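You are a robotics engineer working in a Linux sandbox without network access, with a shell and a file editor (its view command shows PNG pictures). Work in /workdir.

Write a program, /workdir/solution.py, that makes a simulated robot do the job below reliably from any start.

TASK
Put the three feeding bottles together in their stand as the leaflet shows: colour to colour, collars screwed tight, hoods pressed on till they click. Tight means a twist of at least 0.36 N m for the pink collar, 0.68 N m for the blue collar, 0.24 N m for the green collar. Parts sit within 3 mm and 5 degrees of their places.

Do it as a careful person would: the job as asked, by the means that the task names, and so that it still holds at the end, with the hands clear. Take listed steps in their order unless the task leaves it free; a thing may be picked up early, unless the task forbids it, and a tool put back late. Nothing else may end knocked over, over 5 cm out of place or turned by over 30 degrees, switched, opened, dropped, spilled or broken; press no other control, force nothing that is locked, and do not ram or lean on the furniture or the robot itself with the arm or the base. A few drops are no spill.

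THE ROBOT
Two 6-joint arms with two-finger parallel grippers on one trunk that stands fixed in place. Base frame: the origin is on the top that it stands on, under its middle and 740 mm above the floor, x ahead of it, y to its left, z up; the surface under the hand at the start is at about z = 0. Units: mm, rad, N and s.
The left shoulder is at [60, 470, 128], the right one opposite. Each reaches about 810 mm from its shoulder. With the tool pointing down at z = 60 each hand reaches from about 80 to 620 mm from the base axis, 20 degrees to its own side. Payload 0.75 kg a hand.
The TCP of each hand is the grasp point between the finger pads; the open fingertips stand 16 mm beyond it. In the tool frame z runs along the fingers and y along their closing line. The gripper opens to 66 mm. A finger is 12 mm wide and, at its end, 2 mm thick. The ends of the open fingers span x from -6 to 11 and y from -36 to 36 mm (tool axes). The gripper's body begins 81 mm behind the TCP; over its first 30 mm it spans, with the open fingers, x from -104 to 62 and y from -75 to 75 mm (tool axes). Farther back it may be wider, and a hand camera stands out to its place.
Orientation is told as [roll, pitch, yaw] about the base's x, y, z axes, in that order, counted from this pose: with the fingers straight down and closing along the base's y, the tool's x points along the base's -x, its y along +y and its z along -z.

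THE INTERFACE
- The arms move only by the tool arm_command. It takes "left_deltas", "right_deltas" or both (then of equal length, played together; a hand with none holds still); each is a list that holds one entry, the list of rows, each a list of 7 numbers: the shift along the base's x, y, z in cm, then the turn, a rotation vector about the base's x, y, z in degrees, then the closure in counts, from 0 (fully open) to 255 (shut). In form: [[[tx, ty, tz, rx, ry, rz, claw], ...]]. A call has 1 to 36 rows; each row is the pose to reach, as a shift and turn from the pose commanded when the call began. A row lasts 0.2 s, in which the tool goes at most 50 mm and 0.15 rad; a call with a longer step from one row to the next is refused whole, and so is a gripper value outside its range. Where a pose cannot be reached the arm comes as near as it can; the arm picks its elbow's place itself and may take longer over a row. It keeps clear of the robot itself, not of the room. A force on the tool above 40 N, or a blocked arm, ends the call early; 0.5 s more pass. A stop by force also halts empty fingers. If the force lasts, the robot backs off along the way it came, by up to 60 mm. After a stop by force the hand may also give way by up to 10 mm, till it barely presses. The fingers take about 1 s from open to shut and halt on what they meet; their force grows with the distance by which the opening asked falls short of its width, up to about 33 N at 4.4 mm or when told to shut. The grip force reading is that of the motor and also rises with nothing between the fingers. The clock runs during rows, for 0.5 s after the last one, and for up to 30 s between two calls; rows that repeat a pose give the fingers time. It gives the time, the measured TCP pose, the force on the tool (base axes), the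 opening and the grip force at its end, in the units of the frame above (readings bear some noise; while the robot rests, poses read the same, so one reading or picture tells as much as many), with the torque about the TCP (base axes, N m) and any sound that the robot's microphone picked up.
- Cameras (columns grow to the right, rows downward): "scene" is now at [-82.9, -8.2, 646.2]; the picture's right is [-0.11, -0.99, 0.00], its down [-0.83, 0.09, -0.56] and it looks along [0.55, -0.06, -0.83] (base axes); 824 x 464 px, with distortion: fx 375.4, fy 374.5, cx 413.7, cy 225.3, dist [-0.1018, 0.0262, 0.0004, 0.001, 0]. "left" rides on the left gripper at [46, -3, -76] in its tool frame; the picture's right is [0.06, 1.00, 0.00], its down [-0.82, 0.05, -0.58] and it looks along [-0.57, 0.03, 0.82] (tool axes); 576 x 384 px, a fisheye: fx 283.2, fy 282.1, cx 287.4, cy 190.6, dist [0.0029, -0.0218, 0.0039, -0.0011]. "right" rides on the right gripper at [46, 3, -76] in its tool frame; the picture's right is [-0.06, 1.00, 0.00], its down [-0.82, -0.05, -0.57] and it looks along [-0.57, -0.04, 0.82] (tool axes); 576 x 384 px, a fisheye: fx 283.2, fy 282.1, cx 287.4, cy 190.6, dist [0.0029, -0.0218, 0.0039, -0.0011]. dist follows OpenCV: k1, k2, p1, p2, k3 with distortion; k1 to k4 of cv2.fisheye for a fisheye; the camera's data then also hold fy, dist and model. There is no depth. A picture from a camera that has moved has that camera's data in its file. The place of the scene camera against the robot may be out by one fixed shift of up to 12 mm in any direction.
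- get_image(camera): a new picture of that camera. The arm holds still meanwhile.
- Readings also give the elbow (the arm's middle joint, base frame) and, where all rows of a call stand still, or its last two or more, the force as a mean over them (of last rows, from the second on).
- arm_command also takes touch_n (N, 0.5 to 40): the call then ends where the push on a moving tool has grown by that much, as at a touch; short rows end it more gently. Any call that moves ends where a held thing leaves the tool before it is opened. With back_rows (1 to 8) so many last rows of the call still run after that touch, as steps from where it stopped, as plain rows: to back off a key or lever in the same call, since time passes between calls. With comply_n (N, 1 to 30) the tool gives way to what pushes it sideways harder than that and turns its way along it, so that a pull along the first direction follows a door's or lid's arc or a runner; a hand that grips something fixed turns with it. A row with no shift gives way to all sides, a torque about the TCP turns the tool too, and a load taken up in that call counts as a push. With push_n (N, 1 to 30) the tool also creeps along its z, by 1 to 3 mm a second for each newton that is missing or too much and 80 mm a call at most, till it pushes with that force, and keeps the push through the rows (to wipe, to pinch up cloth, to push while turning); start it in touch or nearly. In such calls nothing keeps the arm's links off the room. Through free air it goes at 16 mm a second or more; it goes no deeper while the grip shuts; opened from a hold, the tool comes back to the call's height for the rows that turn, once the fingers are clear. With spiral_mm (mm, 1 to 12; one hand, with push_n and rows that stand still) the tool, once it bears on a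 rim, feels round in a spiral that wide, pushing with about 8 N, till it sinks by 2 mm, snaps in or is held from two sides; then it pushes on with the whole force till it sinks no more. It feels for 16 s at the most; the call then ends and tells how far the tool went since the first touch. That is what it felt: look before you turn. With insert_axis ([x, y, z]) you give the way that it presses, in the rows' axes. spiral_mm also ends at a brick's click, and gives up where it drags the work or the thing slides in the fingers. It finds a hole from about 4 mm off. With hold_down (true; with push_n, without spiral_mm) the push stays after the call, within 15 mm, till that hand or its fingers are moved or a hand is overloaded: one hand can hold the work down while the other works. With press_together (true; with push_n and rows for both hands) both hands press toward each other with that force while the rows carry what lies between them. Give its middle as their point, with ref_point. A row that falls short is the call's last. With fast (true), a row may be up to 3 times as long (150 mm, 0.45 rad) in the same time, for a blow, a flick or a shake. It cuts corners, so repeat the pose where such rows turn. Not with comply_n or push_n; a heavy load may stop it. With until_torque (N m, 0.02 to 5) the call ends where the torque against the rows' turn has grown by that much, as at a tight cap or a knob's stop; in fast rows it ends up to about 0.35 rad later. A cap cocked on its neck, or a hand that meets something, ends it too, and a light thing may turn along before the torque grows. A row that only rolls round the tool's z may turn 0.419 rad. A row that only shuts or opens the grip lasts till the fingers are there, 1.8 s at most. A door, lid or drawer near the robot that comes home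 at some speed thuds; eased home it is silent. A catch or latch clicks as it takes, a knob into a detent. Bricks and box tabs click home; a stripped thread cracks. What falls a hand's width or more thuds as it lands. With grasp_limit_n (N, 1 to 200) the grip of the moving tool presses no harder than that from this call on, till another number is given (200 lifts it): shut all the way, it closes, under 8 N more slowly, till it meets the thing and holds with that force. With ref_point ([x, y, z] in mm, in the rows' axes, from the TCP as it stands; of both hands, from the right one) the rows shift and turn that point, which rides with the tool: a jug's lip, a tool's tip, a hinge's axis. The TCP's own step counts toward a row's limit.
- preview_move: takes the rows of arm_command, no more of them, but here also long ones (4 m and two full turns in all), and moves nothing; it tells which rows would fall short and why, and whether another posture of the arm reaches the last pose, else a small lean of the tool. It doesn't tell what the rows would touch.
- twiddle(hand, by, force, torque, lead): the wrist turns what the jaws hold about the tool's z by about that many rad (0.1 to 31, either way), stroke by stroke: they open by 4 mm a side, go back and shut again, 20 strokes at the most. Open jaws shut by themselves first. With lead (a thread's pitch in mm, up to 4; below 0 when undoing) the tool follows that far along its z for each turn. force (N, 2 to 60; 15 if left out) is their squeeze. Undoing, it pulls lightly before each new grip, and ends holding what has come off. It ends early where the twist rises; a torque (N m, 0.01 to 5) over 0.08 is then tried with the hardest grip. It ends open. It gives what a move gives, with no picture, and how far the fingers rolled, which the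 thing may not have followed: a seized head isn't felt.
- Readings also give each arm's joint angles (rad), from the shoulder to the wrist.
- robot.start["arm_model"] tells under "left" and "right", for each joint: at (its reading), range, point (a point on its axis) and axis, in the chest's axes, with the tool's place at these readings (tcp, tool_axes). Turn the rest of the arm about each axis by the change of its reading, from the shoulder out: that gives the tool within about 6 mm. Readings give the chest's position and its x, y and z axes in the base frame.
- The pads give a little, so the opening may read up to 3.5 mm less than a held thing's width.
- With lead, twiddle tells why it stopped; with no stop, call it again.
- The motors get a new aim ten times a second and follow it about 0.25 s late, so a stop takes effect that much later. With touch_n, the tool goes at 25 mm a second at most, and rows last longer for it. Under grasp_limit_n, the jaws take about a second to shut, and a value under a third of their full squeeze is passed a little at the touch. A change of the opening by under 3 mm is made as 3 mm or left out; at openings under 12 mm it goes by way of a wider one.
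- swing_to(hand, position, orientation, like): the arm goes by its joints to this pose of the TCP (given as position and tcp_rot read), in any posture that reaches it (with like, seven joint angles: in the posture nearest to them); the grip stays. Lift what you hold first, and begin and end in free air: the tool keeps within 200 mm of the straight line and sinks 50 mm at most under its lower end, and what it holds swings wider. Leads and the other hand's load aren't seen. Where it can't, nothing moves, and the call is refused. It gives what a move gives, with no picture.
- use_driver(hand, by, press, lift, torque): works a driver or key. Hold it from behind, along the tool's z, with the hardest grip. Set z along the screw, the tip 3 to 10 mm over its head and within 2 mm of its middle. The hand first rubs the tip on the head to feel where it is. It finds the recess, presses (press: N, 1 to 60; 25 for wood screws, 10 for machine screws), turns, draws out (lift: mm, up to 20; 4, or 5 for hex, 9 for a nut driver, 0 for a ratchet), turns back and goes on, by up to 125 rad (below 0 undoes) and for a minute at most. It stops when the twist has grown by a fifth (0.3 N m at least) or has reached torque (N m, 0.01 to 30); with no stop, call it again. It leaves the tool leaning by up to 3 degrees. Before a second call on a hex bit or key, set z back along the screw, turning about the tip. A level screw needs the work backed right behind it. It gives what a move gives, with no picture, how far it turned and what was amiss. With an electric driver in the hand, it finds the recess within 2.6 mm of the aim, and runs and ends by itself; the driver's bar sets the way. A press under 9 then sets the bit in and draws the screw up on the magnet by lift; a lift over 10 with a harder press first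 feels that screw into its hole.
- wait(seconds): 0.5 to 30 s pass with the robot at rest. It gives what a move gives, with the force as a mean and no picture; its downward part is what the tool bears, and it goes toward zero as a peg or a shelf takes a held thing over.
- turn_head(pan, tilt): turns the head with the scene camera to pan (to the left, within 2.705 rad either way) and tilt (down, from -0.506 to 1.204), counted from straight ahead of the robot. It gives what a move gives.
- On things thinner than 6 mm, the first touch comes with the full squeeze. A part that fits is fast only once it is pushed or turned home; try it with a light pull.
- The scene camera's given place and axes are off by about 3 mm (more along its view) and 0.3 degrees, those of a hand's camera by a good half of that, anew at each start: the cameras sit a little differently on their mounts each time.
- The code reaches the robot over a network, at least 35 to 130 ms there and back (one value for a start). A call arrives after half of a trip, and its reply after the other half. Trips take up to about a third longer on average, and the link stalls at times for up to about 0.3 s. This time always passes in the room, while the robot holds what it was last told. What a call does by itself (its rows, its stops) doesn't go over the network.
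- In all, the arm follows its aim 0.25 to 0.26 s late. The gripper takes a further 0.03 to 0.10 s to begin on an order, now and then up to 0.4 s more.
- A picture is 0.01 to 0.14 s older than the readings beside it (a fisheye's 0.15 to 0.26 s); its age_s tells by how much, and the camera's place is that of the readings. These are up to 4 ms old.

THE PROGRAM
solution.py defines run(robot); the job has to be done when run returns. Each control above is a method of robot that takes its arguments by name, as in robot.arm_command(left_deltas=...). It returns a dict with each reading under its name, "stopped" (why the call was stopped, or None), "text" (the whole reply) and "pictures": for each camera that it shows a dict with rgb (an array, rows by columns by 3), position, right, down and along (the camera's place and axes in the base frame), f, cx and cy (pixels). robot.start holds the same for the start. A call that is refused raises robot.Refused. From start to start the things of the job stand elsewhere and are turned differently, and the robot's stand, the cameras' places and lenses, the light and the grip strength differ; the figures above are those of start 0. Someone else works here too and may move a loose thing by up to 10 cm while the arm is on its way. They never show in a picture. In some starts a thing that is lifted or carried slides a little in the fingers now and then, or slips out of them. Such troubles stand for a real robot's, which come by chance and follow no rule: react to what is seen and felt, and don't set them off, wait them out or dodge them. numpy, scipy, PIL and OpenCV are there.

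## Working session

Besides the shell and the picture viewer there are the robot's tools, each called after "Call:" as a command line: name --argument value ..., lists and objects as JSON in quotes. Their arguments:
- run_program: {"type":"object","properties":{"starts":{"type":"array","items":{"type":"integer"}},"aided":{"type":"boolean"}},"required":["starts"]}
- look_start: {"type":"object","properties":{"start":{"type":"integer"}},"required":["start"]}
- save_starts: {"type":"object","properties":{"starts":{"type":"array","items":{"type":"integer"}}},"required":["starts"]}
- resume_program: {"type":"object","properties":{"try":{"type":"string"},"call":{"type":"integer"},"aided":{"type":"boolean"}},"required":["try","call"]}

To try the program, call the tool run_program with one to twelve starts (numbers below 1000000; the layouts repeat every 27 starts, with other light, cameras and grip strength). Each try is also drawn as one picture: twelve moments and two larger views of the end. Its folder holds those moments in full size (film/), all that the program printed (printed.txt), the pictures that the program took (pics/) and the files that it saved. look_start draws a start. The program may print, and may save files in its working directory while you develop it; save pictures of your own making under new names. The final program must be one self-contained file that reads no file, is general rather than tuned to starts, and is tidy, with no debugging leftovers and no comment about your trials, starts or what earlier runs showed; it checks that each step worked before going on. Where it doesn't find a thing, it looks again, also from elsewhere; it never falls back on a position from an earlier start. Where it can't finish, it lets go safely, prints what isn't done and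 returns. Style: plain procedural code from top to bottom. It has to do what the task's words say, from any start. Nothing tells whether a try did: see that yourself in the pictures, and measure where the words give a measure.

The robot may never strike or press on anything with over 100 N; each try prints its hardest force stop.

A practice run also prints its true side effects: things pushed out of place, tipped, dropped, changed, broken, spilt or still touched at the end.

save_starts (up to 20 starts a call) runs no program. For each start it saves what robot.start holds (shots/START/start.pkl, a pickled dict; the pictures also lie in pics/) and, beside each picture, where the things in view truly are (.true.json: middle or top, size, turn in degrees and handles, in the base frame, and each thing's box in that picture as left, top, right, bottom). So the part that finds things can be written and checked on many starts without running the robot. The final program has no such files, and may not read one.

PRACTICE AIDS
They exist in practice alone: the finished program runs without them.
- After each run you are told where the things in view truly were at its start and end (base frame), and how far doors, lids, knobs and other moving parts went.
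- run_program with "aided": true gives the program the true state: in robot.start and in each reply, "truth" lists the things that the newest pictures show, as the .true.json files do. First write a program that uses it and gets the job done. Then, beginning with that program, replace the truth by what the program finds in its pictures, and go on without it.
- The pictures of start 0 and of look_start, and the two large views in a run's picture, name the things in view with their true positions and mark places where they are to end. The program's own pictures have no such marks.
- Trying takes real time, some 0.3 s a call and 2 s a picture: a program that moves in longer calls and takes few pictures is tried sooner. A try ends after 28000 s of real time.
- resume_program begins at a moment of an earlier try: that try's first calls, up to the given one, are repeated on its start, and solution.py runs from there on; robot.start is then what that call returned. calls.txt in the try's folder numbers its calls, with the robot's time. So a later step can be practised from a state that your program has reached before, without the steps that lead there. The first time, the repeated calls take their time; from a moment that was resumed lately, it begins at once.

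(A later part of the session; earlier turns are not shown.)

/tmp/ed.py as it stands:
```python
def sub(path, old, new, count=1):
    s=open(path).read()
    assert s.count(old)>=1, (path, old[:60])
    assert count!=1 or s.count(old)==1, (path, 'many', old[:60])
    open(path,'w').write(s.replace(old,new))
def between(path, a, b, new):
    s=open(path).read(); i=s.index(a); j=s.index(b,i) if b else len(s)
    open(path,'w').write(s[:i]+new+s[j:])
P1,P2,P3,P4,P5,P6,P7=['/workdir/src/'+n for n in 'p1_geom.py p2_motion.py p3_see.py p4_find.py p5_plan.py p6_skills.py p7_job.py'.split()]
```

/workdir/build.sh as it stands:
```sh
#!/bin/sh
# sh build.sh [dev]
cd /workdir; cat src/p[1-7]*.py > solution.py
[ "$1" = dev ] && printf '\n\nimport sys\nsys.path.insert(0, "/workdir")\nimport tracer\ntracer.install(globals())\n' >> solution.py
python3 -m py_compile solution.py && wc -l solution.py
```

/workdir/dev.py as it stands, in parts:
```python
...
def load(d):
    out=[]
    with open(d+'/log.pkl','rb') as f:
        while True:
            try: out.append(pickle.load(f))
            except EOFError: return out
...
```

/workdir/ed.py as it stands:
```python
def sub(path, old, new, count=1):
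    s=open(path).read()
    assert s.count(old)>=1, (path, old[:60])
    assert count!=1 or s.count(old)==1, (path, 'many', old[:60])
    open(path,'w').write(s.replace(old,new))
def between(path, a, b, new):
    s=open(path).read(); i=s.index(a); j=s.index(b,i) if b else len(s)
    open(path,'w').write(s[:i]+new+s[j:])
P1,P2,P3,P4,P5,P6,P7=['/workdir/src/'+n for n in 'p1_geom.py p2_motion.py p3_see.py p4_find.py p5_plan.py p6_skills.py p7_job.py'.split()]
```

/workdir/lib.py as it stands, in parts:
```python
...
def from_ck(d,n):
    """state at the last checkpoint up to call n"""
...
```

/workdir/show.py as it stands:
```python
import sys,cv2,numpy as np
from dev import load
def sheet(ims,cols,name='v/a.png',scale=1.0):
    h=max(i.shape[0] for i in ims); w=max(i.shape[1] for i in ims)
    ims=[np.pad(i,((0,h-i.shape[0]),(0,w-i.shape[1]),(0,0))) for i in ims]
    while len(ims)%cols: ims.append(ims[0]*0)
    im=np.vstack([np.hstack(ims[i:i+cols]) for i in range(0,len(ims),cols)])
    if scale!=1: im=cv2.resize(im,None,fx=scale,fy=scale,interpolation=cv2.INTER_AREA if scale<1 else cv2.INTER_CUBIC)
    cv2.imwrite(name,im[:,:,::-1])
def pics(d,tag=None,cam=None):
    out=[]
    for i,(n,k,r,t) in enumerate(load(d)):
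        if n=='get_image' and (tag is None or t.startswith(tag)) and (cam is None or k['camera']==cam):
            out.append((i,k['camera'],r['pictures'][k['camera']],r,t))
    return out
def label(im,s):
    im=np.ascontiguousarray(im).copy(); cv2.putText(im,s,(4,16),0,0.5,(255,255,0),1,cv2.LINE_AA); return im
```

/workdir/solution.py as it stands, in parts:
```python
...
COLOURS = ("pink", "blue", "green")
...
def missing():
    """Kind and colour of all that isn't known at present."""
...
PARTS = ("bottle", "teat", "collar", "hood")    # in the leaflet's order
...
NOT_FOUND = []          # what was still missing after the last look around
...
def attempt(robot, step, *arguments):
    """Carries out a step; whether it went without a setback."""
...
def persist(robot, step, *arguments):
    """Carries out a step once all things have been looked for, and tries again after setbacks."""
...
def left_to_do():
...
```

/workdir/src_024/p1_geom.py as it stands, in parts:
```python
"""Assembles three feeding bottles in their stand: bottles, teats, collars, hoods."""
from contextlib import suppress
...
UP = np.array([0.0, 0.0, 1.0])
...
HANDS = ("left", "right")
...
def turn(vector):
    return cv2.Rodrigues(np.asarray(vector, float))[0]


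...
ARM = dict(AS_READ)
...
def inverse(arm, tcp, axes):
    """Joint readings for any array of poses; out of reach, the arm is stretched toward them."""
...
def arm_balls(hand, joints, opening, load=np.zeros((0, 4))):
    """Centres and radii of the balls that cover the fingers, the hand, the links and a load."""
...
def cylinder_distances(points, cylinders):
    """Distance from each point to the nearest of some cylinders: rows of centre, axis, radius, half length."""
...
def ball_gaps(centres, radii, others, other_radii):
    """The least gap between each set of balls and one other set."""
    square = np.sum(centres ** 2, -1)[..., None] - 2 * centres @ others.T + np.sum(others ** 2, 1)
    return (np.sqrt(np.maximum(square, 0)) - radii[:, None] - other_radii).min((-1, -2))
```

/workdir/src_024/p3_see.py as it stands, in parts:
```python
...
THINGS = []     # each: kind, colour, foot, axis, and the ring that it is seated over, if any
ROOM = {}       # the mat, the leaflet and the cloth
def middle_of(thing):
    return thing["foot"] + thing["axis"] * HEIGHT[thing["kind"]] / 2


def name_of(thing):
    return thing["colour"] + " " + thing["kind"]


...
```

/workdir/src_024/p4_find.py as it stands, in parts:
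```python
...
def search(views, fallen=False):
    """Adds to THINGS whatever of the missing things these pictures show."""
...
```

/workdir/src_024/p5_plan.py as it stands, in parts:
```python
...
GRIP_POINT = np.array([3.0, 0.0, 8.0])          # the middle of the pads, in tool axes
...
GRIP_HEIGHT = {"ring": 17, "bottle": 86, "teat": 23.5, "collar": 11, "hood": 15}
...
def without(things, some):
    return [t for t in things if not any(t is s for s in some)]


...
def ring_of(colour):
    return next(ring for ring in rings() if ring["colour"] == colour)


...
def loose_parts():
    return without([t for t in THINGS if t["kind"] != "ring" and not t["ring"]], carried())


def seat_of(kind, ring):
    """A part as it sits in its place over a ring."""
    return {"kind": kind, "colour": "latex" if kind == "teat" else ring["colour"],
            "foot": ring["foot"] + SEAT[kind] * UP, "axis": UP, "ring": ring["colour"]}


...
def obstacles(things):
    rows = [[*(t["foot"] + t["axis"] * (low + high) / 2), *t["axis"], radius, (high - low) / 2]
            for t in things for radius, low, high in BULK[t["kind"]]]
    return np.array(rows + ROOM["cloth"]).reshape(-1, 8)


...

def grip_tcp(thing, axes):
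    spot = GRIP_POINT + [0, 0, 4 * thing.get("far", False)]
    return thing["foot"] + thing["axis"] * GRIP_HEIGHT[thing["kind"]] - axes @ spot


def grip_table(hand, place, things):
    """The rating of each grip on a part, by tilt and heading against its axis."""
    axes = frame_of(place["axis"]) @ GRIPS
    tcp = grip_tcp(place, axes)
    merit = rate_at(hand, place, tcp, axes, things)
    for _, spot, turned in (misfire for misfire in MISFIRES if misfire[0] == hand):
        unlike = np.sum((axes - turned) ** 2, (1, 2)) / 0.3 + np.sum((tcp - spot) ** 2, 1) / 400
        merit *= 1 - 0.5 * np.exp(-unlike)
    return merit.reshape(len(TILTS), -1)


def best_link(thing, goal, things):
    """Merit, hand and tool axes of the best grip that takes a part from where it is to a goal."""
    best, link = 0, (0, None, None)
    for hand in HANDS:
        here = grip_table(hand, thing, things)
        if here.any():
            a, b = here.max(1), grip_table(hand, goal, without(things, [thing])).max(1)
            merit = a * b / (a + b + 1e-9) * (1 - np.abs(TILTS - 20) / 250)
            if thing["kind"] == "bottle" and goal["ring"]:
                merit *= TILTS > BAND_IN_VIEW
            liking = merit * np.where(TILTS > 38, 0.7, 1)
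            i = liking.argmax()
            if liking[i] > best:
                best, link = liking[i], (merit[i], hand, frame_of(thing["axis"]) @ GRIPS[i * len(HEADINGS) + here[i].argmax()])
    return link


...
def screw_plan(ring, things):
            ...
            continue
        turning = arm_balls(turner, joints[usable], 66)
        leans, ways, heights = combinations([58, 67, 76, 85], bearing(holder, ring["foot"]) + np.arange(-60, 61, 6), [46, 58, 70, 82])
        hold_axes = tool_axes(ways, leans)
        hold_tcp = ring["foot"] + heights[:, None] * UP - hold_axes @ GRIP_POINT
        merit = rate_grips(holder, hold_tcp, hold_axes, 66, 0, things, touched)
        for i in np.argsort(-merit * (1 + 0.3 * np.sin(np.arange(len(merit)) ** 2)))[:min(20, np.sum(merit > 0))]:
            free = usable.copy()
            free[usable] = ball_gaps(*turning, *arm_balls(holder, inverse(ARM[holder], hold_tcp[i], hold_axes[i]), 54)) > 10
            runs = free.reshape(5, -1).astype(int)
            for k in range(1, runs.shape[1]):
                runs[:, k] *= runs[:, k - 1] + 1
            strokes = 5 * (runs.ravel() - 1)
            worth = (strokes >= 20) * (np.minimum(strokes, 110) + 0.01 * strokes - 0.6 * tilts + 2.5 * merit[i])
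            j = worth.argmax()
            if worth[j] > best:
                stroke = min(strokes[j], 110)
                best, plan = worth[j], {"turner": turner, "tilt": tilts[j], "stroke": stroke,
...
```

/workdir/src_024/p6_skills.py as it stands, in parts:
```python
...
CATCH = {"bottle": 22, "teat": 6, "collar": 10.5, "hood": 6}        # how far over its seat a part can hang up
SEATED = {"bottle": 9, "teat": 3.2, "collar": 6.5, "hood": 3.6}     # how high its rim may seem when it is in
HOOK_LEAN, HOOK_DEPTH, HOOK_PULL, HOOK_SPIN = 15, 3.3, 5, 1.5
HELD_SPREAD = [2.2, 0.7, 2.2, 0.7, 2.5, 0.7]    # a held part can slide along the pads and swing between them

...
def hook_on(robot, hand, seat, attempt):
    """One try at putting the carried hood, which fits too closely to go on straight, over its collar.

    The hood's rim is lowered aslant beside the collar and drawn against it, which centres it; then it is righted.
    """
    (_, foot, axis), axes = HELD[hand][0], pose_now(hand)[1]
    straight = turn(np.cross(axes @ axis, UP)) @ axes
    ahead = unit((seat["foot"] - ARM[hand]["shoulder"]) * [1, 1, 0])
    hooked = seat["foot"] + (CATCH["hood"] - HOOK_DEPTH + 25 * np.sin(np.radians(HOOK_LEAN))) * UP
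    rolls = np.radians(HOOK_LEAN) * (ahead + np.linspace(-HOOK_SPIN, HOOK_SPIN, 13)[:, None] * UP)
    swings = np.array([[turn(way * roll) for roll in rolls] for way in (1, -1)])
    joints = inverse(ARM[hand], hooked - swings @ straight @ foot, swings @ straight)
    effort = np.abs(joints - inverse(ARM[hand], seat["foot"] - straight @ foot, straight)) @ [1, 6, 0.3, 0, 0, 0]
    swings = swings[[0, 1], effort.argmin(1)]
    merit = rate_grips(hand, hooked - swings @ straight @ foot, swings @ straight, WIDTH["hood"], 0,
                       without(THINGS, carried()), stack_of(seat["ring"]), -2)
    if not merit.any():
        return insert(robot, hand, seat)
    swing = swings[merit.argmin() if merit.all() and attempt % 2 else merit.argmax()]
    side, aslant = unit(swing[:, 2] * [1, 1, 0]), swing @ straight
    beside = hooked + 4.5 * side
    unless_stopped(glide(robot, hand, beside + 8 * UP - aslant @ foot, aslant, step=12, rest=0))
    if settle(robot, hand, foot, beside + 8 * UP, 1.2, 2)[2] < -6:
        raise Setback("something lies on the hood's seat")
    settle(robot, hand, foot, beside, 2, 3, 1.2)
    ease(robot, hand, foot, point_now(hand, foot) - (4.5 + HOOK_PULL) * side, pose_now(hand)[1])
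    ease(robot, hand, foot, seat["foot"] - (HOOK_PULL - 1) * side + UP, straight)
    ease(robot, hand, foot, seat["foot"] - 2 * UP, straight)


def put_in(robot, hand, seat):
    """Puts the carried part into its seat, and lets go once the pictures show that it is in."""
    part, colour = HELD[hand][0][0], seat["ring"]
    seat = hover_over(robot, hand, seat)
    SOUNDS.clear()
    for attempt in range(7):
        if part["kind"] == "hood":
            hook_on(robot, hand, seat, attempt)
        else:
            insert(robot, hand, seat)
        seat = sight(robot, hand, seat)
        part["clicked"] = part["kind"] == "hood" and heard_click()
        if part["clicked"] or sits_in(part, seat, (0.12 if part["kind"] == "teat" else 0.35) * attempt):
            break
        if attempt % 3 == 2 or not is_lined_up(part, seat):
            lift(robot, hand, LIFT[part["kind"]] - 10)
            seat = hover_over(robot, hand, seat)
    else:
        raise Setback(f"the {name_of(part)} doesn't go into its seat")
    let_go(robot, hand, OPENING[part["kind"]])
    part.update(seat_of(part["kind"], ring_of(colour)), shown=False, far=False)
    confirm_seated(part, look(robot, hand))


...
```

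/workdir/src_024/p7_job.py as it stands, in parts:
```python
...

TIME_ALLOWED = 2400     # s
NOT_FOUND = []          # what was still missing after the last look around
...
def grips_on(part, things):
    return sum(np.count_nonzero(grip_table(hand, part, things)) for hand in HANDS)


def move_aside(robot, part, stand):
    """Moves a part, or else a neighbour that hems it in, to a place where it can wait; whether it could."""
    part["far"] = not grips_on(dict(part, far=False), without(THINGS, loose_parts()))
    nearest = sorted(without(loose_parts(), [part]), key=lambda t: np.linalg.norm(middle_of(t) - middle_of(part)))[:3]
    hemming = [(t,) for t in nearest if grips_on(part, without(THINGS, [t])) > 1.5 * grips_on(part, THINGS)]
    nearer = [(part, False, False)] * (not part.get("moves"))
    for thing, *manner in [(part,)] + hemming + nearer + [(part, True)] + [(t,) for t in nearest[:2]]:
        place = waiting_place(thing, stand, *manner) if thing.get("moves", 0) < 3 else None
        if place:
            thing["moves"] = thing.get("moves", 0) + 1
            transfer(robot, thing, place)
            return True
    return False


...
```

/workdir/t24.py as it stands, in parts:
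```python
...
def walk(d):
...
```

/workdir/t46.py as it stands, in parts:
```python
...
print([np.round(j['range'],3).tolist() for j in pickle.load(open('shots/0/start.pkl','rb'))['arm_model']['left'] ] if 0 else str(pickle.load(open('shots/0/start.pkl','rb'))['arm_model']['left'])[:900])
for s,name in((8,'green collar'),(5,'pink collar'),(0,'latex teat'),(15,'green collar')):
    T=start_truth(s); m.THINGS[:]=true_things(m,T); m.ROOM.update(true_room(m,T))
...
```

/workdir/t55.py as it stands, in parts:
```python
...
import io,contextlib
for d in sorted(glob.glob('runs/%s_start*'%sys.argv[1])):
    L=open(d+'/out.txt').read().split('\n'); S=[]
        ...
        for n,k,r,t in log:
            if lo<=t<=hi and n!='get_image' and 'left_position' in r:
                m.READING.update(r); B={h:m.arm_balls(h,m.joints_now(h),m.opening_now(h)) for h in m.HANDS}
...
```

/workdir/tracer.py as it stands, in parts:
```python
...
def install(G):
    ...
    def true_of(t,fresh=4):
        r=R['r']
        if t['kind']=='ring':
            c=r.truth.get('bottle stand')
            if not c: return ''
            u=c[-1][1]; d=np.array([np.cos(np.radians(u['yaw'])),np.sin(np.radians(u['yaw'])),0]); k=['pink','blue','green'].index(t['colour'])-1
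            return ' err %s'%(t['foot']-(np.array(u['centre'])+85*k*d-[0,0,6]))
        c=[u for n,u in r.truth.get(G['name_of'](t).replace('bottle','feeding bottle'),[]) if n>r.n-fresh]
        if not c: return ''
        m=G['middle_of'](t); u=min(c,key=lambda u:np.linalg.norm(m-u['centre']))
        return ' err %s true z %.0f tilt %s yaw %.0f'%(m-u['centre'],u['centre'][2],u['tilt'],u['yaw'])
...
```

```bash
cd /workdir; cat > t56.py <<'EOF'
import sys,re; from lib import *
for d in sorted(glob.glob('runs/%s_start*'%sys.argv[1])):
    log=load(d); last={}; teats={}
    for n,k,r,t in log:
        if n=='get_image':
            T=[u for u in r.get('truth') or [] if 'size' in u]
            for u in T:
                if u['name']!='latex teat': last[u['name']]=u
            for u in T:
                if u['name']=='latex teat':
                    for c in ('pink','blue','green'):
                        b=last.get(c+' feeding bottle')
                        if b and u['centre'][2]>140 and np.linalg.norm(np.subtract(u['centre'],b['centre'])[:2])<15 and any(x['name']==b['name'] for x in T): teats[c]=(np.subtract(u['centre'],b['centre']).round(1).tolist(),u['tilt'],t)
    s=last['bottle stand']; dd=np.array([np.cos(np.radians(s['yaw'])),np.sin(np.radians(s['yaw'])),0])
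    print(d[-2:],'stand tilt',s['tilt'],teats,'bottle tilts',[last[c+' feeding bottle']['tilt'] for c in ('pink','blue','green')],'hood',[last[c+' hood']['tilt'] for c in ('pink','blue','green')])
EOF
python3 t56.py 024; cat runs/024_start54/printed.txt; ls runs/024_start54 | grep -v ck
```

```text
54 stand tilt 0 {'pink': ([0.0, 0.0, 79.0], 0, 505), 'blue': ([1.0, 0.0, 79.0], 1, 585), 'green': ([0.0, 0.0, 79.0], 0, 660)} bottle tilts [0, 0, 0] hood [0, 0, 0]
58 stand tilt 0 {'pink': ([-1.0, -1.0, 80.0], 0, 541), 'blue': ([1.0, -1.0, 79.0], 0, 659), 'green': ([0.0, 0.0, 79.0], 0, 702)} bottle tilts [0, 0, 0] hood [0, 0, 0]
59 stand tilt 0 {'pink': ([2.0, 0.0, 79.0], 1, 541), 'blue': ([0.0, 0.0, 80.0], 0, 632), 'green': ([-1.0, 1.0, 79.0], 0, 711)} bottle tilts [0, 0, 0] hood [0, 0, 0]
62 stand tilt 0 {'pink': ([0.0, 0.0, 80.0], 0, 580), 'blue': ([-1.0, 0.0, 79.0], 0, 662), 'green': ([1.0, 0.0, 79.0], 1, 741)} bottle tilts [0, 0, 0] hood [0, 0, 0]
65 stand tilt 0 {'pink': ([0.0, -1.0, 79.0], 0, 507), 'blue': ([0.0, 0.0, 79.0], 0, 582), 'green': ([0.0, 1.0, 79.0], 1, 681)} bottle tilts [0, 0, 0] hood [0, 0, 0]
66 stand tilt 1 {'pink': ([0.0, -1.0, 79.0], 0, 492), 'blue': ([-2.0, 0.0, 80.0], 1, 632), 'green': ([0.0, 0.0, 79.0], 0, 650)} bottle tilts [1, 1, 1] hood [1, 1, 1]
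67 stand tilt 0 {'blue': ([0.0, -1.0, 79.0], 0, 485), 'green': ([0.0, 0.0, 79.0], 0, 562)} bottle tilts [90, 0, 0] hood [0, 0, 0]
68 stand tilt 0 {'pink': ([1.0, 1.0, 79.0], 0, 520), 'blue': ([0.0, -1.0, 79.0], 1, 598), 'green': ([0.0, 0.0, 79.0], 0, 672)} bottle tilts [0, 0, 0] hood [0, 0, 0]
69 stand tilt 0 {'pink': ([0.0, -1.0, 79.0], 0, 528), 'blue': ([-1.0, -1.0, 79.0], 0, 609), 'green': ([0.0, 0.0, 79.0], 0, 687)} bottle tilts [0, 0, 0] hood [0, 0, 0]
77 stand tilt 0 {'pink': ([-1.0, 0.0, 79.0], 0, 520), 'blue': ([0.0, 0.0, 79.0], 0, 595), 'green': ([-1.0, 0.0, 79.0], 0, 672)} bottle tilts [0, 0, 0] hood [0, 0, 0]
79 stand tilt 0 {'pink': ([-1.0, 0.0, 79.0], 0, 551), 'blue': ([-1.0, 1.0, 79.0], 0, 628), 'green': ([0.0, 1.0, 80.0], 0, 704)} bottle tilts [0, 0, 0] hood [0, 0, 0]
80 stand tilt 0 {'pink': ([0.0, 1.0, 80.0], 0, 513), 'blue': ([0.0, 0.0, 79.0], 1, 607), 'green': ([1.0, 2.0, 79.0], 0, 746)} bottle tilts [0, 0, 0] hood [0, 0, 0]
setbacks 0 bugs 0 undone 0
calls.txt
film
film.png
log.pkl
out.txt
pics
printed.txt
solution.py
```

```bash
cd /workdir; cat > t57.py <<'EOF'
import sys,re,glob
import numpy as np
# insertion attempts per part, and durations
for d in sorted(glob.glob('runs/%s_start*'%sys.argv[1])):
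    L=open(d+'/out.txt').read().split('\n'); rows=[]
    for l in L:
        q=re.search(r'(\d+) +put_in +(\w+) <(\w+) (\w+)',l)
        if q: rows.append([q.group(4),0,int(q.group(1)),0])
        if rows and not rows[-1][3]:
            if 'seat_seen' in l: rows[-1][1]+=1
            q=re.search(r'(\d+) +check_seated',l)
            if q: rows[-1][3]=int(q.group(1))
    print(d[-2:],' '.join('%s%d'%(k[0],n-2) for k,n,a,b in rows if k!='hood'),'| aside',sum('move_aside' in l for l in L),'find_again',sum('find_again' in l for l in L),'look_around',sum('look_around ->' in l for l in L))
EOF
python3 t57.py 024; grep -h "find_again" runs/024_start*/out.txt | cut -c1-210
```

```text
54 b1 b1 b1 t1 t2 t1 c1 c1 c1 | aside 0 find_again 0 look_around 0
58 b1 b1 b1 t1 t2 t1 c1 c1 c1 | aside 2 find_again 2 look_around 0
59 b1 b1 b1 t1 t1 t1 c1 c1 c1 | aside 0 find_again 2 look_around 0
62 b1 b1 b1 t1 t1 t3 c1 c1 c1 | aside 2 find_again 0 look_around 0
65 b1 b1 b1 t1 t1 t4 c1 c1 c1 | aside 1 find_again 2 look_around 0
66 b1 b1 b1 t1 t1 t1 c1 c1 c1 | aside 0 find_again 0 look_around 0
67 b1 b1 t1 t1 c1 c1 | aside 15 find_again 2 look_around 0
68 b1 b1 b1 t1 t1 t1 c1 c1 c1 | aside 1 find_again 0 look_around 0
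69 b1 b1 b1 t1 t1 t1 c1 c1 c1 | aside 0 find_again 1 look_around 0
77 b1 b1 b1 t1 t1 t1 c1 c1 c1 | aside 1 find_again 4 look_around 0
79 b1 b1 b1 t1 t1 t1 c1 c1 c1 | aside 0 find_again 0 look_around 0
80 b1 b1 b1 t3 t1 t1 c1 c1 c1 | aside 0 find_again 2 look_around 0
 138   196    find_again -> <latex teat [ 661.7 -190.5    4.0] 20°> => none 
 164   224    find_again -> <pink hood [ 493.8 -419.5    8.0] 0°> => none 
 125   167    find_again -> <latex teat [ 603.2 -359.8    7.7] 0°> => none 
 125   167    find_again -> <latex teat [ 578.9 -267.5    8.0] 0°> => none 
 116   148    find_again -> <latex teat [ 666.4 -237.1    3.1] 18°> => none 
 130   162    find_again -> <latex teat [ 666.4 -237.1    3.1] 18°> => none 
 574   787    find_again -> <pink bottle [411.1 328.8  27.8] 90°> => none 
 585   799    find_again -> <pink bottle [411.1 328.8  27.8] 90°> => none 
 587   871    find_again -> <blue hood [520.0 241.6   4.5] 11°> => <blue hood [548.1 294.9  -1.2] 2°> err [-3.3 -1.9 -1.0] true z 24 tilt 0 yaw -70 
 137   182    find_again -> <latex teat [ 654.9 -245.0    5.3] 24°> => none 
 143   188    find_again -> <latex teat [ 599.6 -373.6    7.9] 0°> => none 
 148   193    find_again -> <latex teat [ 600.2 -310.2    7.9] 0°> => none 
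 148   193    find_again -> <latex teat [ 654.9 -245.0    5.3] 24°> => none 
  98   126    find_again -> <latex teat [ 602.0 -263.7    7.9] 0°> => none 
 115   144    find_again -> <latex teat [ 660.9 -172.3    4.7] 20°> => none 
```

```bash
cd /workdir; for s in 65 62 80; do awk '/put_in.*teat/{buf="";n=0} {buf=buf"\n"$0} /seat_seen/{n++} /check_seated/{if(n>=5 && buf~/put_in.*teat/) print buf; buf=""; n=0}' runs/024_start$s/out.txt | grep "seat_seen\|lower\|settle" | cut -c1-190; echo; done
```

```text
 194   233    seat_seen -> off [ 0.5  2.3 41.6] lean 5.9 seat-nominal [ 2.6 -0.7 -1.4] sup 0.66/0.7 1.00/0.1 0.40/0.7 err [ 2.8 -1.9  0.2] true z 201 tilt 17 yaw -162 
 195   235    settle -> [ 0.3 -0.3  0.1] F [-0.1 -0.1  1.6] w 22.2 
 196   237    lower -> 3.27 (aim -2) off [2.8 1.7] F [-0.4  0.5  7.6] w 22.1 
 199   237    seat_seen -> off [ 2.4 -0.2  2.6] lean 4.6 seat-nominal [2.9 0.6 0.8] sup 0.70/0.8 1.00/0.2 0.66/0.5 err [ 1.2 -1.9  1.2] true z 163 tilt 10 yaw -162 
 200   239    settle -> [0.4 0.3 1.0] F [-3.5 -5.4 -1.2] w 22.2 
 201   240    lower -> 2.93 (aim -2) off [2.7 1.0] F [-0.3  0.6  6.4] w 22.1 
 204   240    seat_seen -> off [3.7 0.9 3.8] lean 8.6 seat-nominal [3.7 0.9 0.8] sup 0.94/0.9 1.00/0.3 0.73/0.6 err [ 0.8 -0.8  1.0] true z 164 tilt 9 yaw -163 
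 209   245    seat_seen -> off [ 3.3  0.5 45.1] lean 3.4 seat-nominal [1.3 0.9 1.1] sup 0.97/0.7 0.60/0.3 0.71/0.6 err [ 0.3 -0.3  1.9] true z 205 tilt 1 yaw 155 
 212   250    settle -> [ 0.0  0.2 -1.6] F [2.6 4.1 0.7] w 22.1 
 213   251    lower -> 0.41 (aim -2) off [ 2.0 -0.1] F [4.3 6.1 4.1] w 22.1 
 216   251    seat_seen -> off [1.0 0.3 0.6] lean 0.4 seat-nominal [2.1 0.3 0.5] sup 0.98/0.8 0.95/0.3 0.69/0.4 err [ 1.0 -1.1  1.7] true z 160 tilt 1 yaw 154 
 221   256     seat_seen -> off [0.8 0.2 0.3] lean 1.0 seat-nominal [-0.4 -0.3  1.8] sup 0.98/1.0 0.81/0.6 0.35/0.8 err [ 1.1 -0.9  3.1] true z 160 tilt 0 yaw 154 

 238   307    seat_seen -> off [ 2.1 -0.3 42.8] lean 1.2 seat-nominal [-1.8  2.3  1.4] sup 0.82/0.8 0.00/0.0 0.41/0.8 err [1.9 1.9 1.0] true z 202 tilt 1 yaw -167 
 239   309    settle -> [-0.4  0.2  1.0] F [7.5 5.9 1.7] w 22.3 
 240   311    lower -> 0.93 (aim -2) off [1.3 1.8] F [3.6 3.0 6.1] w 22.3 
 243   311    seat_seen -> off [-2.5 -2.0  1.5] lean 6.5 seat-nominal [-0.3  3.2  1.8] sup 0.88/0.7 0.00/0.0 0.48/0.5 err [1.5 2.5 1.7] true z 160 tilt 1 yaw -166 
 247   316    settle -> [-1.6 -1.3 -2.6] F [ 6.2  4.3 -0.1] w 22.3 
 248   317    lower -> 5.76 (aim -2) off [3.3 2.6] F [2.6 3.2 6.9] w 22.3 
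 251   317    seat_seen -> off [4.9 6.2 5.6] lean 8.1 seat-nominal [-0.1  1.4  1.7] sup 0.97/0.7 0.00/0.0 0.57/0.6 err [1.8 2.3 0.7] true z 165 tilt 7 yaw -167 
 254   322    settle -> [0.1 0.4 1.6] F [1.5 0.7 2.1] w 22.1 
 255   323    lower -> 1.94 (aim -2) off [0.8 0.8] F [-2.0 -0.2  2.8] w 22.1 
 258   323    seat_seen -> off [-1.0 -0.9  1.8] lean 2.2 seat-nominal [0.7 1.5 2.3] sup 0.87/0.7 0.00/0.0 0.49/0.4 err [2.2 2.3 1.5] true z 161 tilt 2 yaw -166 
 263   328     seat_seen -> off [0.7 0.5 0.5] lean 0.9 seat-nominal [0.4 0.1 1.0] sup 0.74/0.9 0.81/0.3 0.59/0.6 err [ 3.5  4.0 -0.1] true z 160 tilt 0 yaw -166 

 143   177    seat_seen -> off [-0.6 -0.8 47.5] lean 1.3 seat-nominal [0.7 0.0 0.4] sup 0.73/0.8 0.00/0.0 0.60/0.7 err [-2.6 -3.8  0.2] true z 208 tilt 2 yaw 75 
 145   180    settle -> [-0.1  0.2  0.3] F [-7.3 -7.7 -0.7] w 22.8 
 146   182    lower -> 4.70 (aim -2) off [3.5 2.2] F [4.2 4.7 5.9] w 22.8 
 149   182    seat_seen -> off [2.1 2.1 4.9] lean 3.9 seat-nominal [3.1 0.5 0.2] sup 0.78/0.7 0.00/0.0 0.51/0.6 err [-2.7 -4.1  0.4] true z 165 tilt 4 yaw 74 
 150   183    settle -> [-0.5 -0.3  0.5] F [-8.1 -8.7 -1.6] w 22.8 
 151   185    lower -> 5.61 (aim -2) off [1.6 1.1] F [8.0 7.5 3.8] w 22.8 
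 154   185    seat_seen -> off [2.9 2.5 5.6] lean 1.9 seat-nominal [ 2.0 -0.4  0.4] sup 0.88/0.8 0.00/0.0 0.53/0.7 err [-3.3 -4.3  1.3] true z 165 tilt 2 yaw 74 
 158   190    settle -> [-1.7  0.4 -3.4] F [2.9 2.5 1.2] w 22.8 
 159   191    lower -> 0.08 (aim -2) off [ 0.3 -2.0] F [4.9 3.8 0.3] w 22.8 
 162   191    seat_seen -> off [ 1.4 -0.8 -0.2] lean 0.6 seat-nominal [-0.4 -0.2  0.4] sup 0.94/0.5 0.00/0.0 0.36/0.4 err [-2.3 -3.9  0.6] true z 160 tilt 0 yaw 74 
 167   195     seat_seen -> off [ 1.0 -0.1  0.1] lean 1.2 seat-nominal [-0.4  0.1 -0.0] sup 0.59/0.8 0.74/0.3 0.58/0.7 err [-2.0 -3.3  0.4] true z 160 tilt 0 yaw 74 
```

```bash
cd /workdir; grep -n '"far"\|far=' src/*.py; cat > /tmp/e2.py <<'EOF'
from ed import *
between(P5,"def grip_tcp(thing, axes):","def grip_table(",'''def grip_tcp(thing, axes):
    """The TCP at a grip; a part that is awkward to get at is taken with the fingertips, a bottle by its waist."""
    height, spot = GRIP_HEIGHT[thing["kind"]], GRIP_POINT
    if thing.get("awkward"):
        height, spot = (50, spot) if thing["kind"] == "bottle" else (height, spot + [0, 0, 4])
    return thing["foot"] + thing["axis"] * height - axes @ spot


''')
sub(P5,'''    best, link = 0, (0, None, None)
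    for hand in HANDS:
        here =''','''    best, link, goal = 0, (0, None, None), dict(goal, awkward=thing.get("awkward"))
    for hand in HANDS:
        here =''')
sub(P6,'shown=False, far=False','shown=False, awkward=False',2)
sub(P5,'''            free[usable] = ball_gaps(*turning, *arm_balls(holder, inverse(ARM[holder], hold_tcp[i], hold_axes[i]), 54)) > 10
''','''            holding = arm_balls(holder, inverse(ARM[holder], hold_tcp[i], hold_axes[i]), 54)
            free[usable] = ball_gaps(*turning, *holding) > (10 if leans[i] > 70 else 22)
''')
between(P7,"def move_aside(robot, part, stand):","    nearer = [(part, False",'''def allow_for(part):
    """Notes whether a part can be had only by an awkward grip; failing that too, the hand may brush the cloth."""
    fixed = without(THINGS, loose_parts())
    part["awkward"] = not grips_on(dict(part, awkward=False), fixed)
    if not grips_on(part, fixed) and "brushed" not in ROOM and cylinder_distances(middle_of(part), obstacles([])) < 90:
        ROOM.update(brushed=True, cloth=[[*row[:6], 0.75 * row[6], row[7]] for row in ROOM["cloth"]])
        allow_for(part)


def move_aside(robot, part, stand):
    """Moves a part, or else a neighbour that hems it in, to a place where it can wait; whether it could."""
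    allow_for(part)
    if not grips_on(part, without(THINGS, loose_parts())):
        return False
    nearest = sorted(without(loose_parts(), [part]), key=lambda t: np.linalg.norm(middle_of(t) - middle_of(part)))[:3]
    hemming = [(t,) for t in nearest if grips_on(part, without(THINGS, [t])) > 1.5 * grips_on(part, THINGS)]
''')
sub(P7,"TIME_ALLOWED = 2400","TIME_ALLOWED = 1800")
sub(P6,'''HOOK_LEAN, HOOK_DEPTH, HOOK_PULL, HOOK_SPIN = 15, 3.3, 5, 1.5
''','''HOOK_LEAN = np.radians(15)      # how far a hood leans as its rim is hooked on the collar
HOOK_PULL = 7.5                 # how far it is then told to go beyond the middle
''')
between(P6,'''    hooked = seat["foot"] + (CATCH["hood"] - HOOK_DEPTH''','''    swings = np.array([[turn(way''','''    hooked = seat["foot"] + (0.45 * CATCH["hood"] + 25 * np.sin(HOOK_LEAN)) * UP
    rolls = HOOK_LEAN * (ahead + np.linspace(-1.5, 1.5, 13)[:, None] * UP)
''')
EOF
python3 /tmp/e2.py; sed -i "s/^VARIANTS=.*/VARIANTS=[]/" tracer.py; cat > t58.py <<'EOF'
from lib import *
import copy
for d in ('runs/024_start67','runs/024_start79'):
  m=from_ck(d,190 if '67' in d else 63); c0=copy.deepcopy(m.ROOM['cloth'])
  b=[t for t in m.THINGS if m.name_of(t)=='pink bottle'][0]; print(b['foot'],b['axis'],c0[0][:2])
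  for dx in (-10,0,10,20,30):
    row=[]
    for dy in (-20,-10,0,10,20):
        m.ROOM.pop('brushed',None); m.ROOM['cloth']=[[r[0]+dx,r[1]+dy,*r[2:]] for r in c0]; m.allow_for(b)
        l=m.best_link(b,m.seat_of('bottle',m.ring_of('pink')),m.THINGS)
        row.append('%s%s %3d %4.1f'%('A' if b['awkward'] else '-','B' if 'brushed' in m.ROOM else '-',m.grips_on(b,m.THINGS),l[0]))
    print(dx,' | '.join(row))
EOF
python3 t58.py
```

```text
src/p5_plan.py:129:    spot = GRIP_POINT + [0, 0, 4 * thing.get("far", False)]
src/p6_skills.py:446:    part.update(seat_of(part["kind"], ring_of(colour)), shown=False, far=False)
src/p6_skills.py:459:    part.update(settled(place), shown=False, far=False)
src/p7_job.py:91:    part["far"] = not grips_on(dict(part, far=False), without(THINGS, loose_parts()))
ck 0190
[411.1 328.8  27.8] [-0.1  1.   0. ] [np.float64(302.6215253029223), np.float64(444.02031361368495)]
-10 A-  17  8.8 | A-  19  9.5 | A-  21  9.8 | --   2  6.3 | --  16  8.3
0 -B  23  9.1 | A-  11  6.8 | A-  16  8.8 | A-  18  9.4 | A-  52  9.8
10 AB  19  9.3 | AB  31  9.7 | A-   8  0.0 | A-  15  8.0 | A-  17  8.8
20 AB   9  6.2 | AB  15  8.5 | AB  29  9.0 | A-  11  0.0 | A-  15  7.6
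30 AB   0  0.0 | AB  10  0.0 | AB  15  7.8 | AB  61  8.8 | A-  12  0.0
ck 0063
[433.1 355.1  27.8] [-0.  1. -0.] [np.float64(320.1420704845815), np.float64(495.24339207048456)]
-10 --  23  8.9 | --  25  9.0 | --  26  9.3 | --  30 10.1 | --  65 10.8
0 A-  25  9.2 | --   8  6.5 | --  16  8.1 | --  20  8.5 | --  24  9.3
10 A-  18  7.8 | A-  21  8.6 | A-  61 10.0 | --  13  7.3 | --  16  8.2
20 A-   9  0.0 | A-  17  7.7 | A-  20  8.9 | A-  70  9.9 | --  12  7.0
30 AB  26  9.2 | A-  14  0.0 | A-  18  7.7 | A-  26  9.2 | A-  66 10.3
```

```bash
cd /workdir; sed -n 200,390p src/p3*.py
```

```text
            "told": told_pose(picture), "fisheye": picture["model"] == "fisheye", "dist": picture["dist"],
            "focal": np.array([picture["f"], picture["fy"]]), "centre": np.array([picture["cx"], picture["cy"]]),
            "play": 0.01, "shift": np.zeros(3)}
    if camera in HANDS:
        axes = view["told"][1] @ MOUNT[camera][1].T
        view["joints"] = joints_at(camera, view["told"][0] - axes @ MOUNT[camera][0], axes)
    view["place"], view["axes"] = camera_pose(view, ERRORS)
    view["clear_to"] = clear_depths(view)
    return view


# ---------------------------------------------------------------- fitting shapes to pictures

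# Edges are sought mainly in the hue, which shading and shadows leave alone.
CONTRAST = np.array([[0.1, 1, 0.58], [0.1, -1, 0.58], [0.1, 0, -1.16]], np.float32)


def seen_outline(view, thing):
    """The part of a thing's outline that a picture can show, and how much of the whole that is."""
    frame = frame_of(thing["axis"])
    eye = (view["place"] - middle_of(thing)) @ frame
    distance = max(np.linalg.norm(eye), 45)
    frame = frame @ about(2, np.arctan2(eye[1], eye[0]))
    points, across, coloured = outline(
        thing["kind"], round(np.degrees(np.arcsin(eye[2] / distance)) / 3), round(12 * np.log(distance)))
    points, across = points @ frame.T @ thing.get("squash", LEVEL) + thing["foot"], across @ frame.T
    pixels, beside = project(view, np.stack([points, points + 0.1 * across]))
    spots = np.clip(np.round(pixels), 0, np.array(view["clear_to"].shape[::-1]) - 1).astype(int)
    keep = view["clear_to"][spots[:, 1], spots[:, 0]] > np.linalg.norm(points - view["place"], axis=1)
    others = [t for t in THINGS if t is not thing] if keep.any() else []
    if others:
        rays, sight = unit(view["place"] - points), unit(view["place"] - middle_of(thing))
        offsets = np.array([middle_of(t) for t in others]) - middle_of(thing)
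        depths = offsets @ sight
        misses = np.linalg.norm(offsets - depths[:, None] * sight, axis=1)
        for other, depth, miss in zip(others, depths, misses):
            half, alike = 20 + HEIGHT[other["kind"]] / 2, other["colour"] == thing["colour"]
            if miss < half + 20 + HEIGHT[thing["kind"]] / 2 and depth < distance and (alike or depth > -2 * half):
                steps = np.sum((middle_of(other) - points) * rays, 1)[:, None] + np.arange(-half, half, 2.5)
                local = (points[:, None] + steps[..., None] * rays[:, None] - other["foot"]) @ frame_of(other["axis"])
                keep &= ~(inside(other["kind"], local) & ((steps > 1) | (alike and other["kind"] != "bottle"))).any(1)
    return {"points": points[keep], "across": across[keep], "coloured": coloured[keep], "pixels": pixels[keep],
            "normals": unit(beside - pixels)[keep], "scale": 10 * np.linalg.norm(beside - pixels, axis=1)[keep],
            "share": np.sum(keep & coloured) / max(coloured.sum(), 25)}


def find_edges(view, thing, line, reach):
    """For each outline point: how far outward the picture's edge lies (px), and how clear it is."""
    reach = np.clip(reach * np.median(line["scale"]), 1.8, 22)
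    t = np.arange(-reach - 2.5, reach + 2.6, 0.5)
    rgb = sample(view["rgb"], line["pixels"][:, None] + t[:, None] * line["normals"][:, None])
    share = np.maximum(colour_share(view, rgb, thing["colour"]), np.clip((rgb.min(2) - 215) / 50, 0, 0.45))
    change = (rgb[:, 5:-3] - rgb[:, 3:-5]) @ CONTRAST
    change[~line["coloured"], :, 0] *= 4
    slope = np.linalg.norm(change, axis=2)
    drop = np.where(line["coloured"][:, None], np.clip(share[:, :-8] - share[:, 8:], 0, 1), 0.35)
    t = t[4:-4]
    peak = (slope[:, 1:-1] >= slope[:, :-2]) & (slope[:, 1:-1] > slope[:, 2:])
    merit = peak * (drop * np.sqrt(np.minimum(slope, 30)) * np.exp(-0.5 * (t / reach) ** 2))[:, 1:-1]
    i, j = np.arange(len(slope)), merit.argmax(1) + 1
    a, b, c = slope[i, j - 1], slope[i, j], slope[i, j + 1]
    clarity = drop[i, j] * np.minimum(b / 6, 1) * (merit.max(1) > 0)
    offsets = t[j] + 0.25 * (a - c) / np.minimum(a - 2 * b + c, -1e-6)
    return np.where(clarity > 0.15, offsets, 0), np.where(clarity > 0.15, np.minimum(1.5 * clarity, 1), 0)


def support(things, views):
    """Which share of the things' visible outline the pictures bear out, and how many outlines' worth they show."""
    scores, weights = [0.0], [1e-9]
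    for view in views:
        for thing in things:
            line = seen_outline(view, thing)
            if line["share"] > 0.12:
                offsets, clarity = find_edges(view, thing, line, 2)
                found = (clarity > 0) & (np.abs(offsets) < 0.7 + 0.7 * line["scale"])
                glass = ~line["coloured"]
                score = found[~glass].mean()
                scores.append(score * (0.7 + 0.4 * found[glass].mean()) if glass.any() else score)
                weights.append(line["share"] * np.clip(np.median(line["scale"]), 0.3, 1))
    return np.average(scores, weights=weights), sum(weights)


def best_shift(view, things, reach):
    """The shift in the picture (px) that lays the things' outlines best on their colours, and how well."""
    steps = np.linspace(-reach, reach, 2 * min(int(reach / 1.5), 24) + 1)
    shifts = np.column_stack(combinations(steps, steps))[:, None]
    total, count = np.zeros(len(shifts)), 0
    for thing in things:
        line = seen_outline(view, thing)
        chosen = np.flatnonzero(line["coloured"])[::max(1, line["coloured"].sum() // 40)]
        if len(chosen) > 8:
            if thing["colour"] not in view:
                view[thing["colour"]] = (255 * colour_share(view, view["rgb"], thing["colour"])).astype(np.uint8)
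            pixels, off = line["pixels"][chosen] + shifts, line["normals"][chosen] * (1.5 + reach / 24)
            total += (sample(view[thing["colour"]], pixels - off) - sample(view[thing["colour"]], pixels + off)).sum(1)
            count += 255 * len(chosen)
    best = np.argmax(total * np.exp(-0.15 * np.sum(shifts[:, 0] ** 2, 1) / reach ** 2))
    return shifts[best, 0], total[best] / max(count, 1)


def move_things(things, shift, rotation=np.eye(3), pivot=np.zeros(3)):
    for thing in things:
        thing["foot"] = pivot + rotation @ (thing["foot"] - pivot) + shift
        thing["axis"] = rotation @ thing["axis"]


def slide_to_colours(view, things, reach):
    """Slides things level, by up to reach (mm), to where a picture shows their colours."""
    middle = np.mean([t["foot"] + t["axis"] * colour_height(t["kind"]) for t in things], 0)
    shift, merit = best_shift(view, things, reach * view["focal"][0] / np.linalg.norm(middle - view["place"]))
    point = point_at(view, project(view, middle) + shift, middle[2])
    if point is None:
        return 0.0
    move_things(things, point - middle)
    return merit


def colour_height(kind):
    return np.mean(BAND) if kind == "bottle" else 0.45 * HEIGHT[kind]


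def camera_slopes(view):
    """How the world seems to shift and turn in a picture with each of the errors."""
    if "slopes" not in view:
        view["slopes"] = np.zeros((6, len(ERRORS)))
        place, axes = camera_pose(view, ERRORS)
        for i in range(len(ERRORS))[ERRORS_OF[view["camera"]]]:
            p, r = camera_pose(view, ERRORS + 1e-5 * (np.arange(len(ERRORS)) == i))
            spin = (r @ axes.T)[[2, 0, 1], [1, 2, 0]]
            view["slopes"][:, i] = -np.concatenate([p - place + np.cross(place, spin), spin]) / 1e-5
    return view["slopes"]


def robust_step(rows, misses, weights, tolerance, spread, so_far):
    """A least-squares step that heeds the prior spread and discounts misses beyond the tolerance."""
    step = np.zeros(len(spread))
    for slack in (3, 1.5, 1, 1):
        weighted = rows.T * (weights / (1 + ((misses - rows @ step) / (slack * tolerance)) ** 2))
        step = np.linalg.solve(weighted @ rows + np.diag(spread ** -2.0), weighted @ misses - so_far / spread ** 2)
    return step


def correct_cameras(step, views):
    ERRORS[:] += step
    for hand in HANDS:
        ARM[hand] = arm_model(hand, ERRORS[ERRORS_OF[hand]].copy())
    for view in views:
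        view["place"], view["axes"] = camera_pose(view, ERRORS)


def adjust(bodies, views, reaches, calibrate=False):
    """Fits rigid bodies to the edges in the pictures, and with them the arms' errors or else the cameras' play.

    A body is its things, the spread of its shift (mm) and turn (degrees), and the axes of that spread.
    """
    first = 6 * len(bodies)
    spread = np.concatenate([np.array(body[1]) * np.repeat([1, np.pi / 180], 3) for body in bodies]
                            + [ERROR_SPREAD if calibrate else np.repeat([view["play"] for view in views], 3)])
    so_far = np.append(np.zeros(first), ERRORS if calibrate else [view["shift"] for view in views])
    for reach in reaches:
        terms = []
        pivots = [np.mean([t["foot"] + t["axis"] * min(colour_height(t["kind"]), 40) for t in b[0]], 0) for b in bodies]
        for i, (things, _, axes) in enumerate(bodies):
            for (k, view), thing in product(enumerate(views), things):
                line = seen_outline(view, thing)
                if line["share"] < 0.1:
                    continue
                offsets, clarity = find_edges(view, thing, line, reach)
                if clarity[line["coloured"]].mean() < 0.2:
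                    continue
                push = line["across"] * line["scale"][:, None]
                rows = np.zeros((len(push), len(spread)))
                rows[:, 6 * i:6 * i + 6] = np.hstack([push @ axes, np.cross(line["points"] - pivots[i], push) @ axes])
                if calibrate:
                    rows[:, first:] = np.hstack([push, np.cross(line["points"], push)]) @ camera_slopes(view)
                else:
                    rows[:, first + 3 * k:first + 3 * k + 3] = -push
                noise = 0.35 + 0.2 * line["scale"]
                terms.append((rows, offsets, clarity ** 2 / noise ** 2 * min(1, 20 / len(push)), noise * (0.7 + reach / 3)))
        if not terms:
            return
        step = robust_step(*map(np.concatenate, zip(*terms)), spread, so_far)
        so_far += step
        for i, (things, _, axes) in enumerate(bodies):
            move_things(things, axes @ step[6 * i:6 * i + 3], turn(axes @ step[6 * i + 3:6 * i + 6]), pivots[i])
        if calibrate:
            correct_cameras(step[first:], views)
        else:
            for view, shift in zip(views, step[first:].reshape(-1, 3)):
                view.update(place=view["place"] + shift, shift=view["shift"] + shift)
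```

```bash
cd /workdir; cat > /tmp/e3.py <<'EOF'
from ed import *
between(P7,"def run(robot):",None,'''def assemble(robot):
    """Goes through the leaflet's steps, and once more for whatever is then still undone."""
    persist(robot, set_up_stand)
    for _ in range(2):
        for kind, _, colour in product(PARTS[:3], range(2), COLOURS):
            persist(robot, seat_part, kind, colour)
        for colour in COLOURS:
            persist(robot, tighten, colour)
        for _, colour in product(range(2), COLOURS):
            persist(robot, seat_part, "hood", colour)
            persist(robot, click_hood, colour)
        persist(robot, inspect)
        if not left_to_do():
            break
        if missing():
            NOT_FOUND.clear()
    for hand in HANDS * 2:
        attempt(robot, park, hand)


def run(robot):
    if attempt(robot, survey):
        assemble(robot)
    for undone in left_to_do():
        print("Not done:", undone)
''')
EOF
python3 /tmp/e3.py; sh build.sh; python3 - <<'EOF'
import ast,collections,re
src=open('/workdir/solution.py').read(); t=ast.parse(src)
names=collections.Counter(n.id for n in ast.walk(t) if isinstance(n,ast.Name) and isinstance(n.ctx,ast.Load))
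top=[n.name for n in t.body if isinstance(n,(ast.FunctionDef,ast.ClassDef))]+[x.id for n in t.body if isinstance(n,ast.Assign) for tg in n.targets for x in ast.walk(tg) if isinstance(x,ast.Name)]
print('unused',[n for n in top if not names[n]])
for f in t.body:
    if isinstance(f,ast.FunctionDef):
        st={n.id for n in ast.walk(f) if isinstance(n,ast.Name) and isinstance(n.ctx,ast.Store)}|{a.arg for a in f.args.args}; ld={n.id for n in ast.walk(f) if isinstance(n,ast.Name) and isinstance(n.ctx,ast.Load)}
        if st-ld-{'_'}: print(f.name,st-ld-{'_'})
print('long',[(i+1,len(l)) for i,l in enumerate(src.split('\n')) if len(l)>125])
EOF
sed -n 1,60p fake.py
```

```text
2319 solution.py
unused ['NO_LOAD']
long [(851, 126), (1009, 129), (1184, 127), (1213, 127), (1269, 132), (1297, 134), (1333, 129), (1403, 126)]
"""Development only: a crude stand-in for the robot, to exercise the program's logic."""
import sys,os,pickle,importlib.util,numpy as np,cv2
from scipy.spatial.transform import Rotation
from lib import fresh,start_truth,true_things,true_room
RGB={'pink':(225,110,150),'blue':(50,115,200),'green':(70,165,70),'latex':(215,185,125)}
class Fake:
    class Refused(Exception): pass
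    def __init__(s,n,trouble=0):
        s.m=m=fresh('5'); s.g=np.random.default_rng(n); T=start_truth(n); s.T=true_things(m,T); m.ROOM.update(true_room(m,T)); s.trouble=trouble
        st=pickle.load(open(f'/workdir/shots/{n%27}/start.pkl','rb')); s.cam=st['pictures']; m.READING.update(st)
        for h in m.HANDS:
            p,R=m.read_pose(h); cp,cR=m.told_pose(st['pictures'][h]); m.MOUNT[h]=((cp-p)@R,R.T@cR)
        s.err=s.g.normal(size=42)*m.ERROR_SPREAD*0.5; m.correct_cameras(s.err,[])
        s.cmd={h:m.read_pose(h) for h in m.HANDS}; s.q={h:m.inverse(m.AS_READ[h],*s.cmd[h]) for h in m.HANDS}
        s.w={h:66. for h in m.HANDS}; s.claw={h:0 for h in m.HANDS}; s.held={h:None for h in m.HANDS}; s.F={h:np.zeros(3) for h in m.HANDS}; s.tz=0; s.t=0; s.heard=None; s.n=0; s.head=(-0.1,0.98); s.worst={}
        s.start=s.rd(); s.start['pictures']={c:s.get_image(c)['pictures'][c] for c in('scene','left','right')}; s.n=0; os.makedirs('pics',exist_ok=True)
    def rd(s,stopped=None):
        m=s.m; r=dict(stopped=stopped,clock=s.t,pictures={},text='')
        if s.heard: r['heard']=s.heard; s.heard=None
        for h in m.HANDS:
            p,R=m.forward(m.AS_READ[h],s.q[h])[:2]; fix=s.held[h] and s.held[h][0]=='fixed'; tz=s.tz*(1 if s.held[h][1]['kind']=='collar' else -1) if fix else 0
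            r.update({h+'_position':list(p.round(1)),h+'_tcp_rot':list(Rotation.from_matrix(R@m.FINGERS_DOWN).as_euler('xyz').round(3)),h+'_joint angles':list(np.insert(s.q[h],2,0).round(3)),
                h+'_width':s.w[h],h+'_grip_force':0,h+'_force':list(s.F[h]),h+'_ft_torque':[0,0,tz+s.g.normal(0.03,0.02)]})
        return r
    def pose(s,h): return s.m.forward(s.m.ARM[h],s.q[h])[:2]
    def stack(s,c): return s.m.stack_of(c,s.T)
    def rings(s): return [t for t in s.T if t['kind']=='ring']
    def rest_z(s,t):
        """height at which the foot comes to rest here, and the ring"""
        m=s.m
        for r in s.rings() if t['kind']!='ring' else []:
            d=np.linalg.norm((t['foot']-r['foot'])[:2]); st=[u for u in s.stack(r['colour']) if u is not t]
            if d<18 and len(st)==m.PARTS.index(t['kind']):
                z=r['foot'][2]+m.SEAT[t['kind']]; c={'bottle':22,'teat':6,'collar':10.5,'hood':6}[t['kind']]
                if d<2 or t['foot'][2]<z+c-1.5 or (t['kind']=='hood' and d<6.5): return z,r,True
                return z+c,r,False
        return m.floor_at(t['foot'])-m.lowest_point(t['kind'],t['axis'])+10*(t['kind']=='ring'),None,False
    def release(s,h):
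        m=s.m; mode,things=s.held[h][:2]; s.held[h]=None; s.tz=0
        if mode=='fixed': return
        for t in things:
            t.pop('squash',None); z,r,inside=s.rest_z(t)
            if t['foot'][2]-z>15:
                print('FAKE: dropped',m.name_of(t),round(t['foot'][2]-z)); a=s.g.random()*6.3; t['foot']=t['foot']+s.g.normal(0,25,3)
                t['axis']=np.array([np.cos(a),np.sin(a),-0.2*(t['kind']=='teat')]) if t['kind']=='bottle' or (t['kind']!='collar' and s.g.random()<0.5) else m.UP*s.g.choice([1,1,-1]) if t['kind']!='teat' else m.UP; t['axis']=m.unit(t['axis'])
                for _ in range(50):
                    if m.cylinder_distances(m.hull_points(t)*[1,1,0]+[0,0,20],m.obstacles([u for u in s.T if u is not t])).min()>3: break
                    t['foot']=t['foot']+s.g.normal(0,20,3)
                z,r,inside=m.floor_at(t['foot'])-m.lowest_point(t['kind'],t['axis']),None,False
            t['foot']=np.append(t['foot'][:2],z)
            if m.lean_of(t['axis'])<15: t['axis']=m.UP
            if inside: t['ring']=r['colour']; t['foot']=r['foot']+m.SEAT[t['kind']]*m.UP
    def grip(s,h,claw):
        m=s.m; want=66-0.26*claw; p,R=s.pose(h); c=p+R@m.GRIP_POINT; W={'ring':4.5,'bottle':52,'teat':23,'collar':54.3,'hood':53}
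        if s.held[h]:
            if want>s.w[h]+2: s.release(h); s.w[h]=want
            return
        if want<s.w[h]:
            for t in sorted(s.T,key=lambda t:-['ring','bottle','teat','collar','hood'].index(t['kind'])):
                l=(c-t['foot'])@t['axis']; d=c-t['foot']-l*t['axis']; k=t['kind']
```

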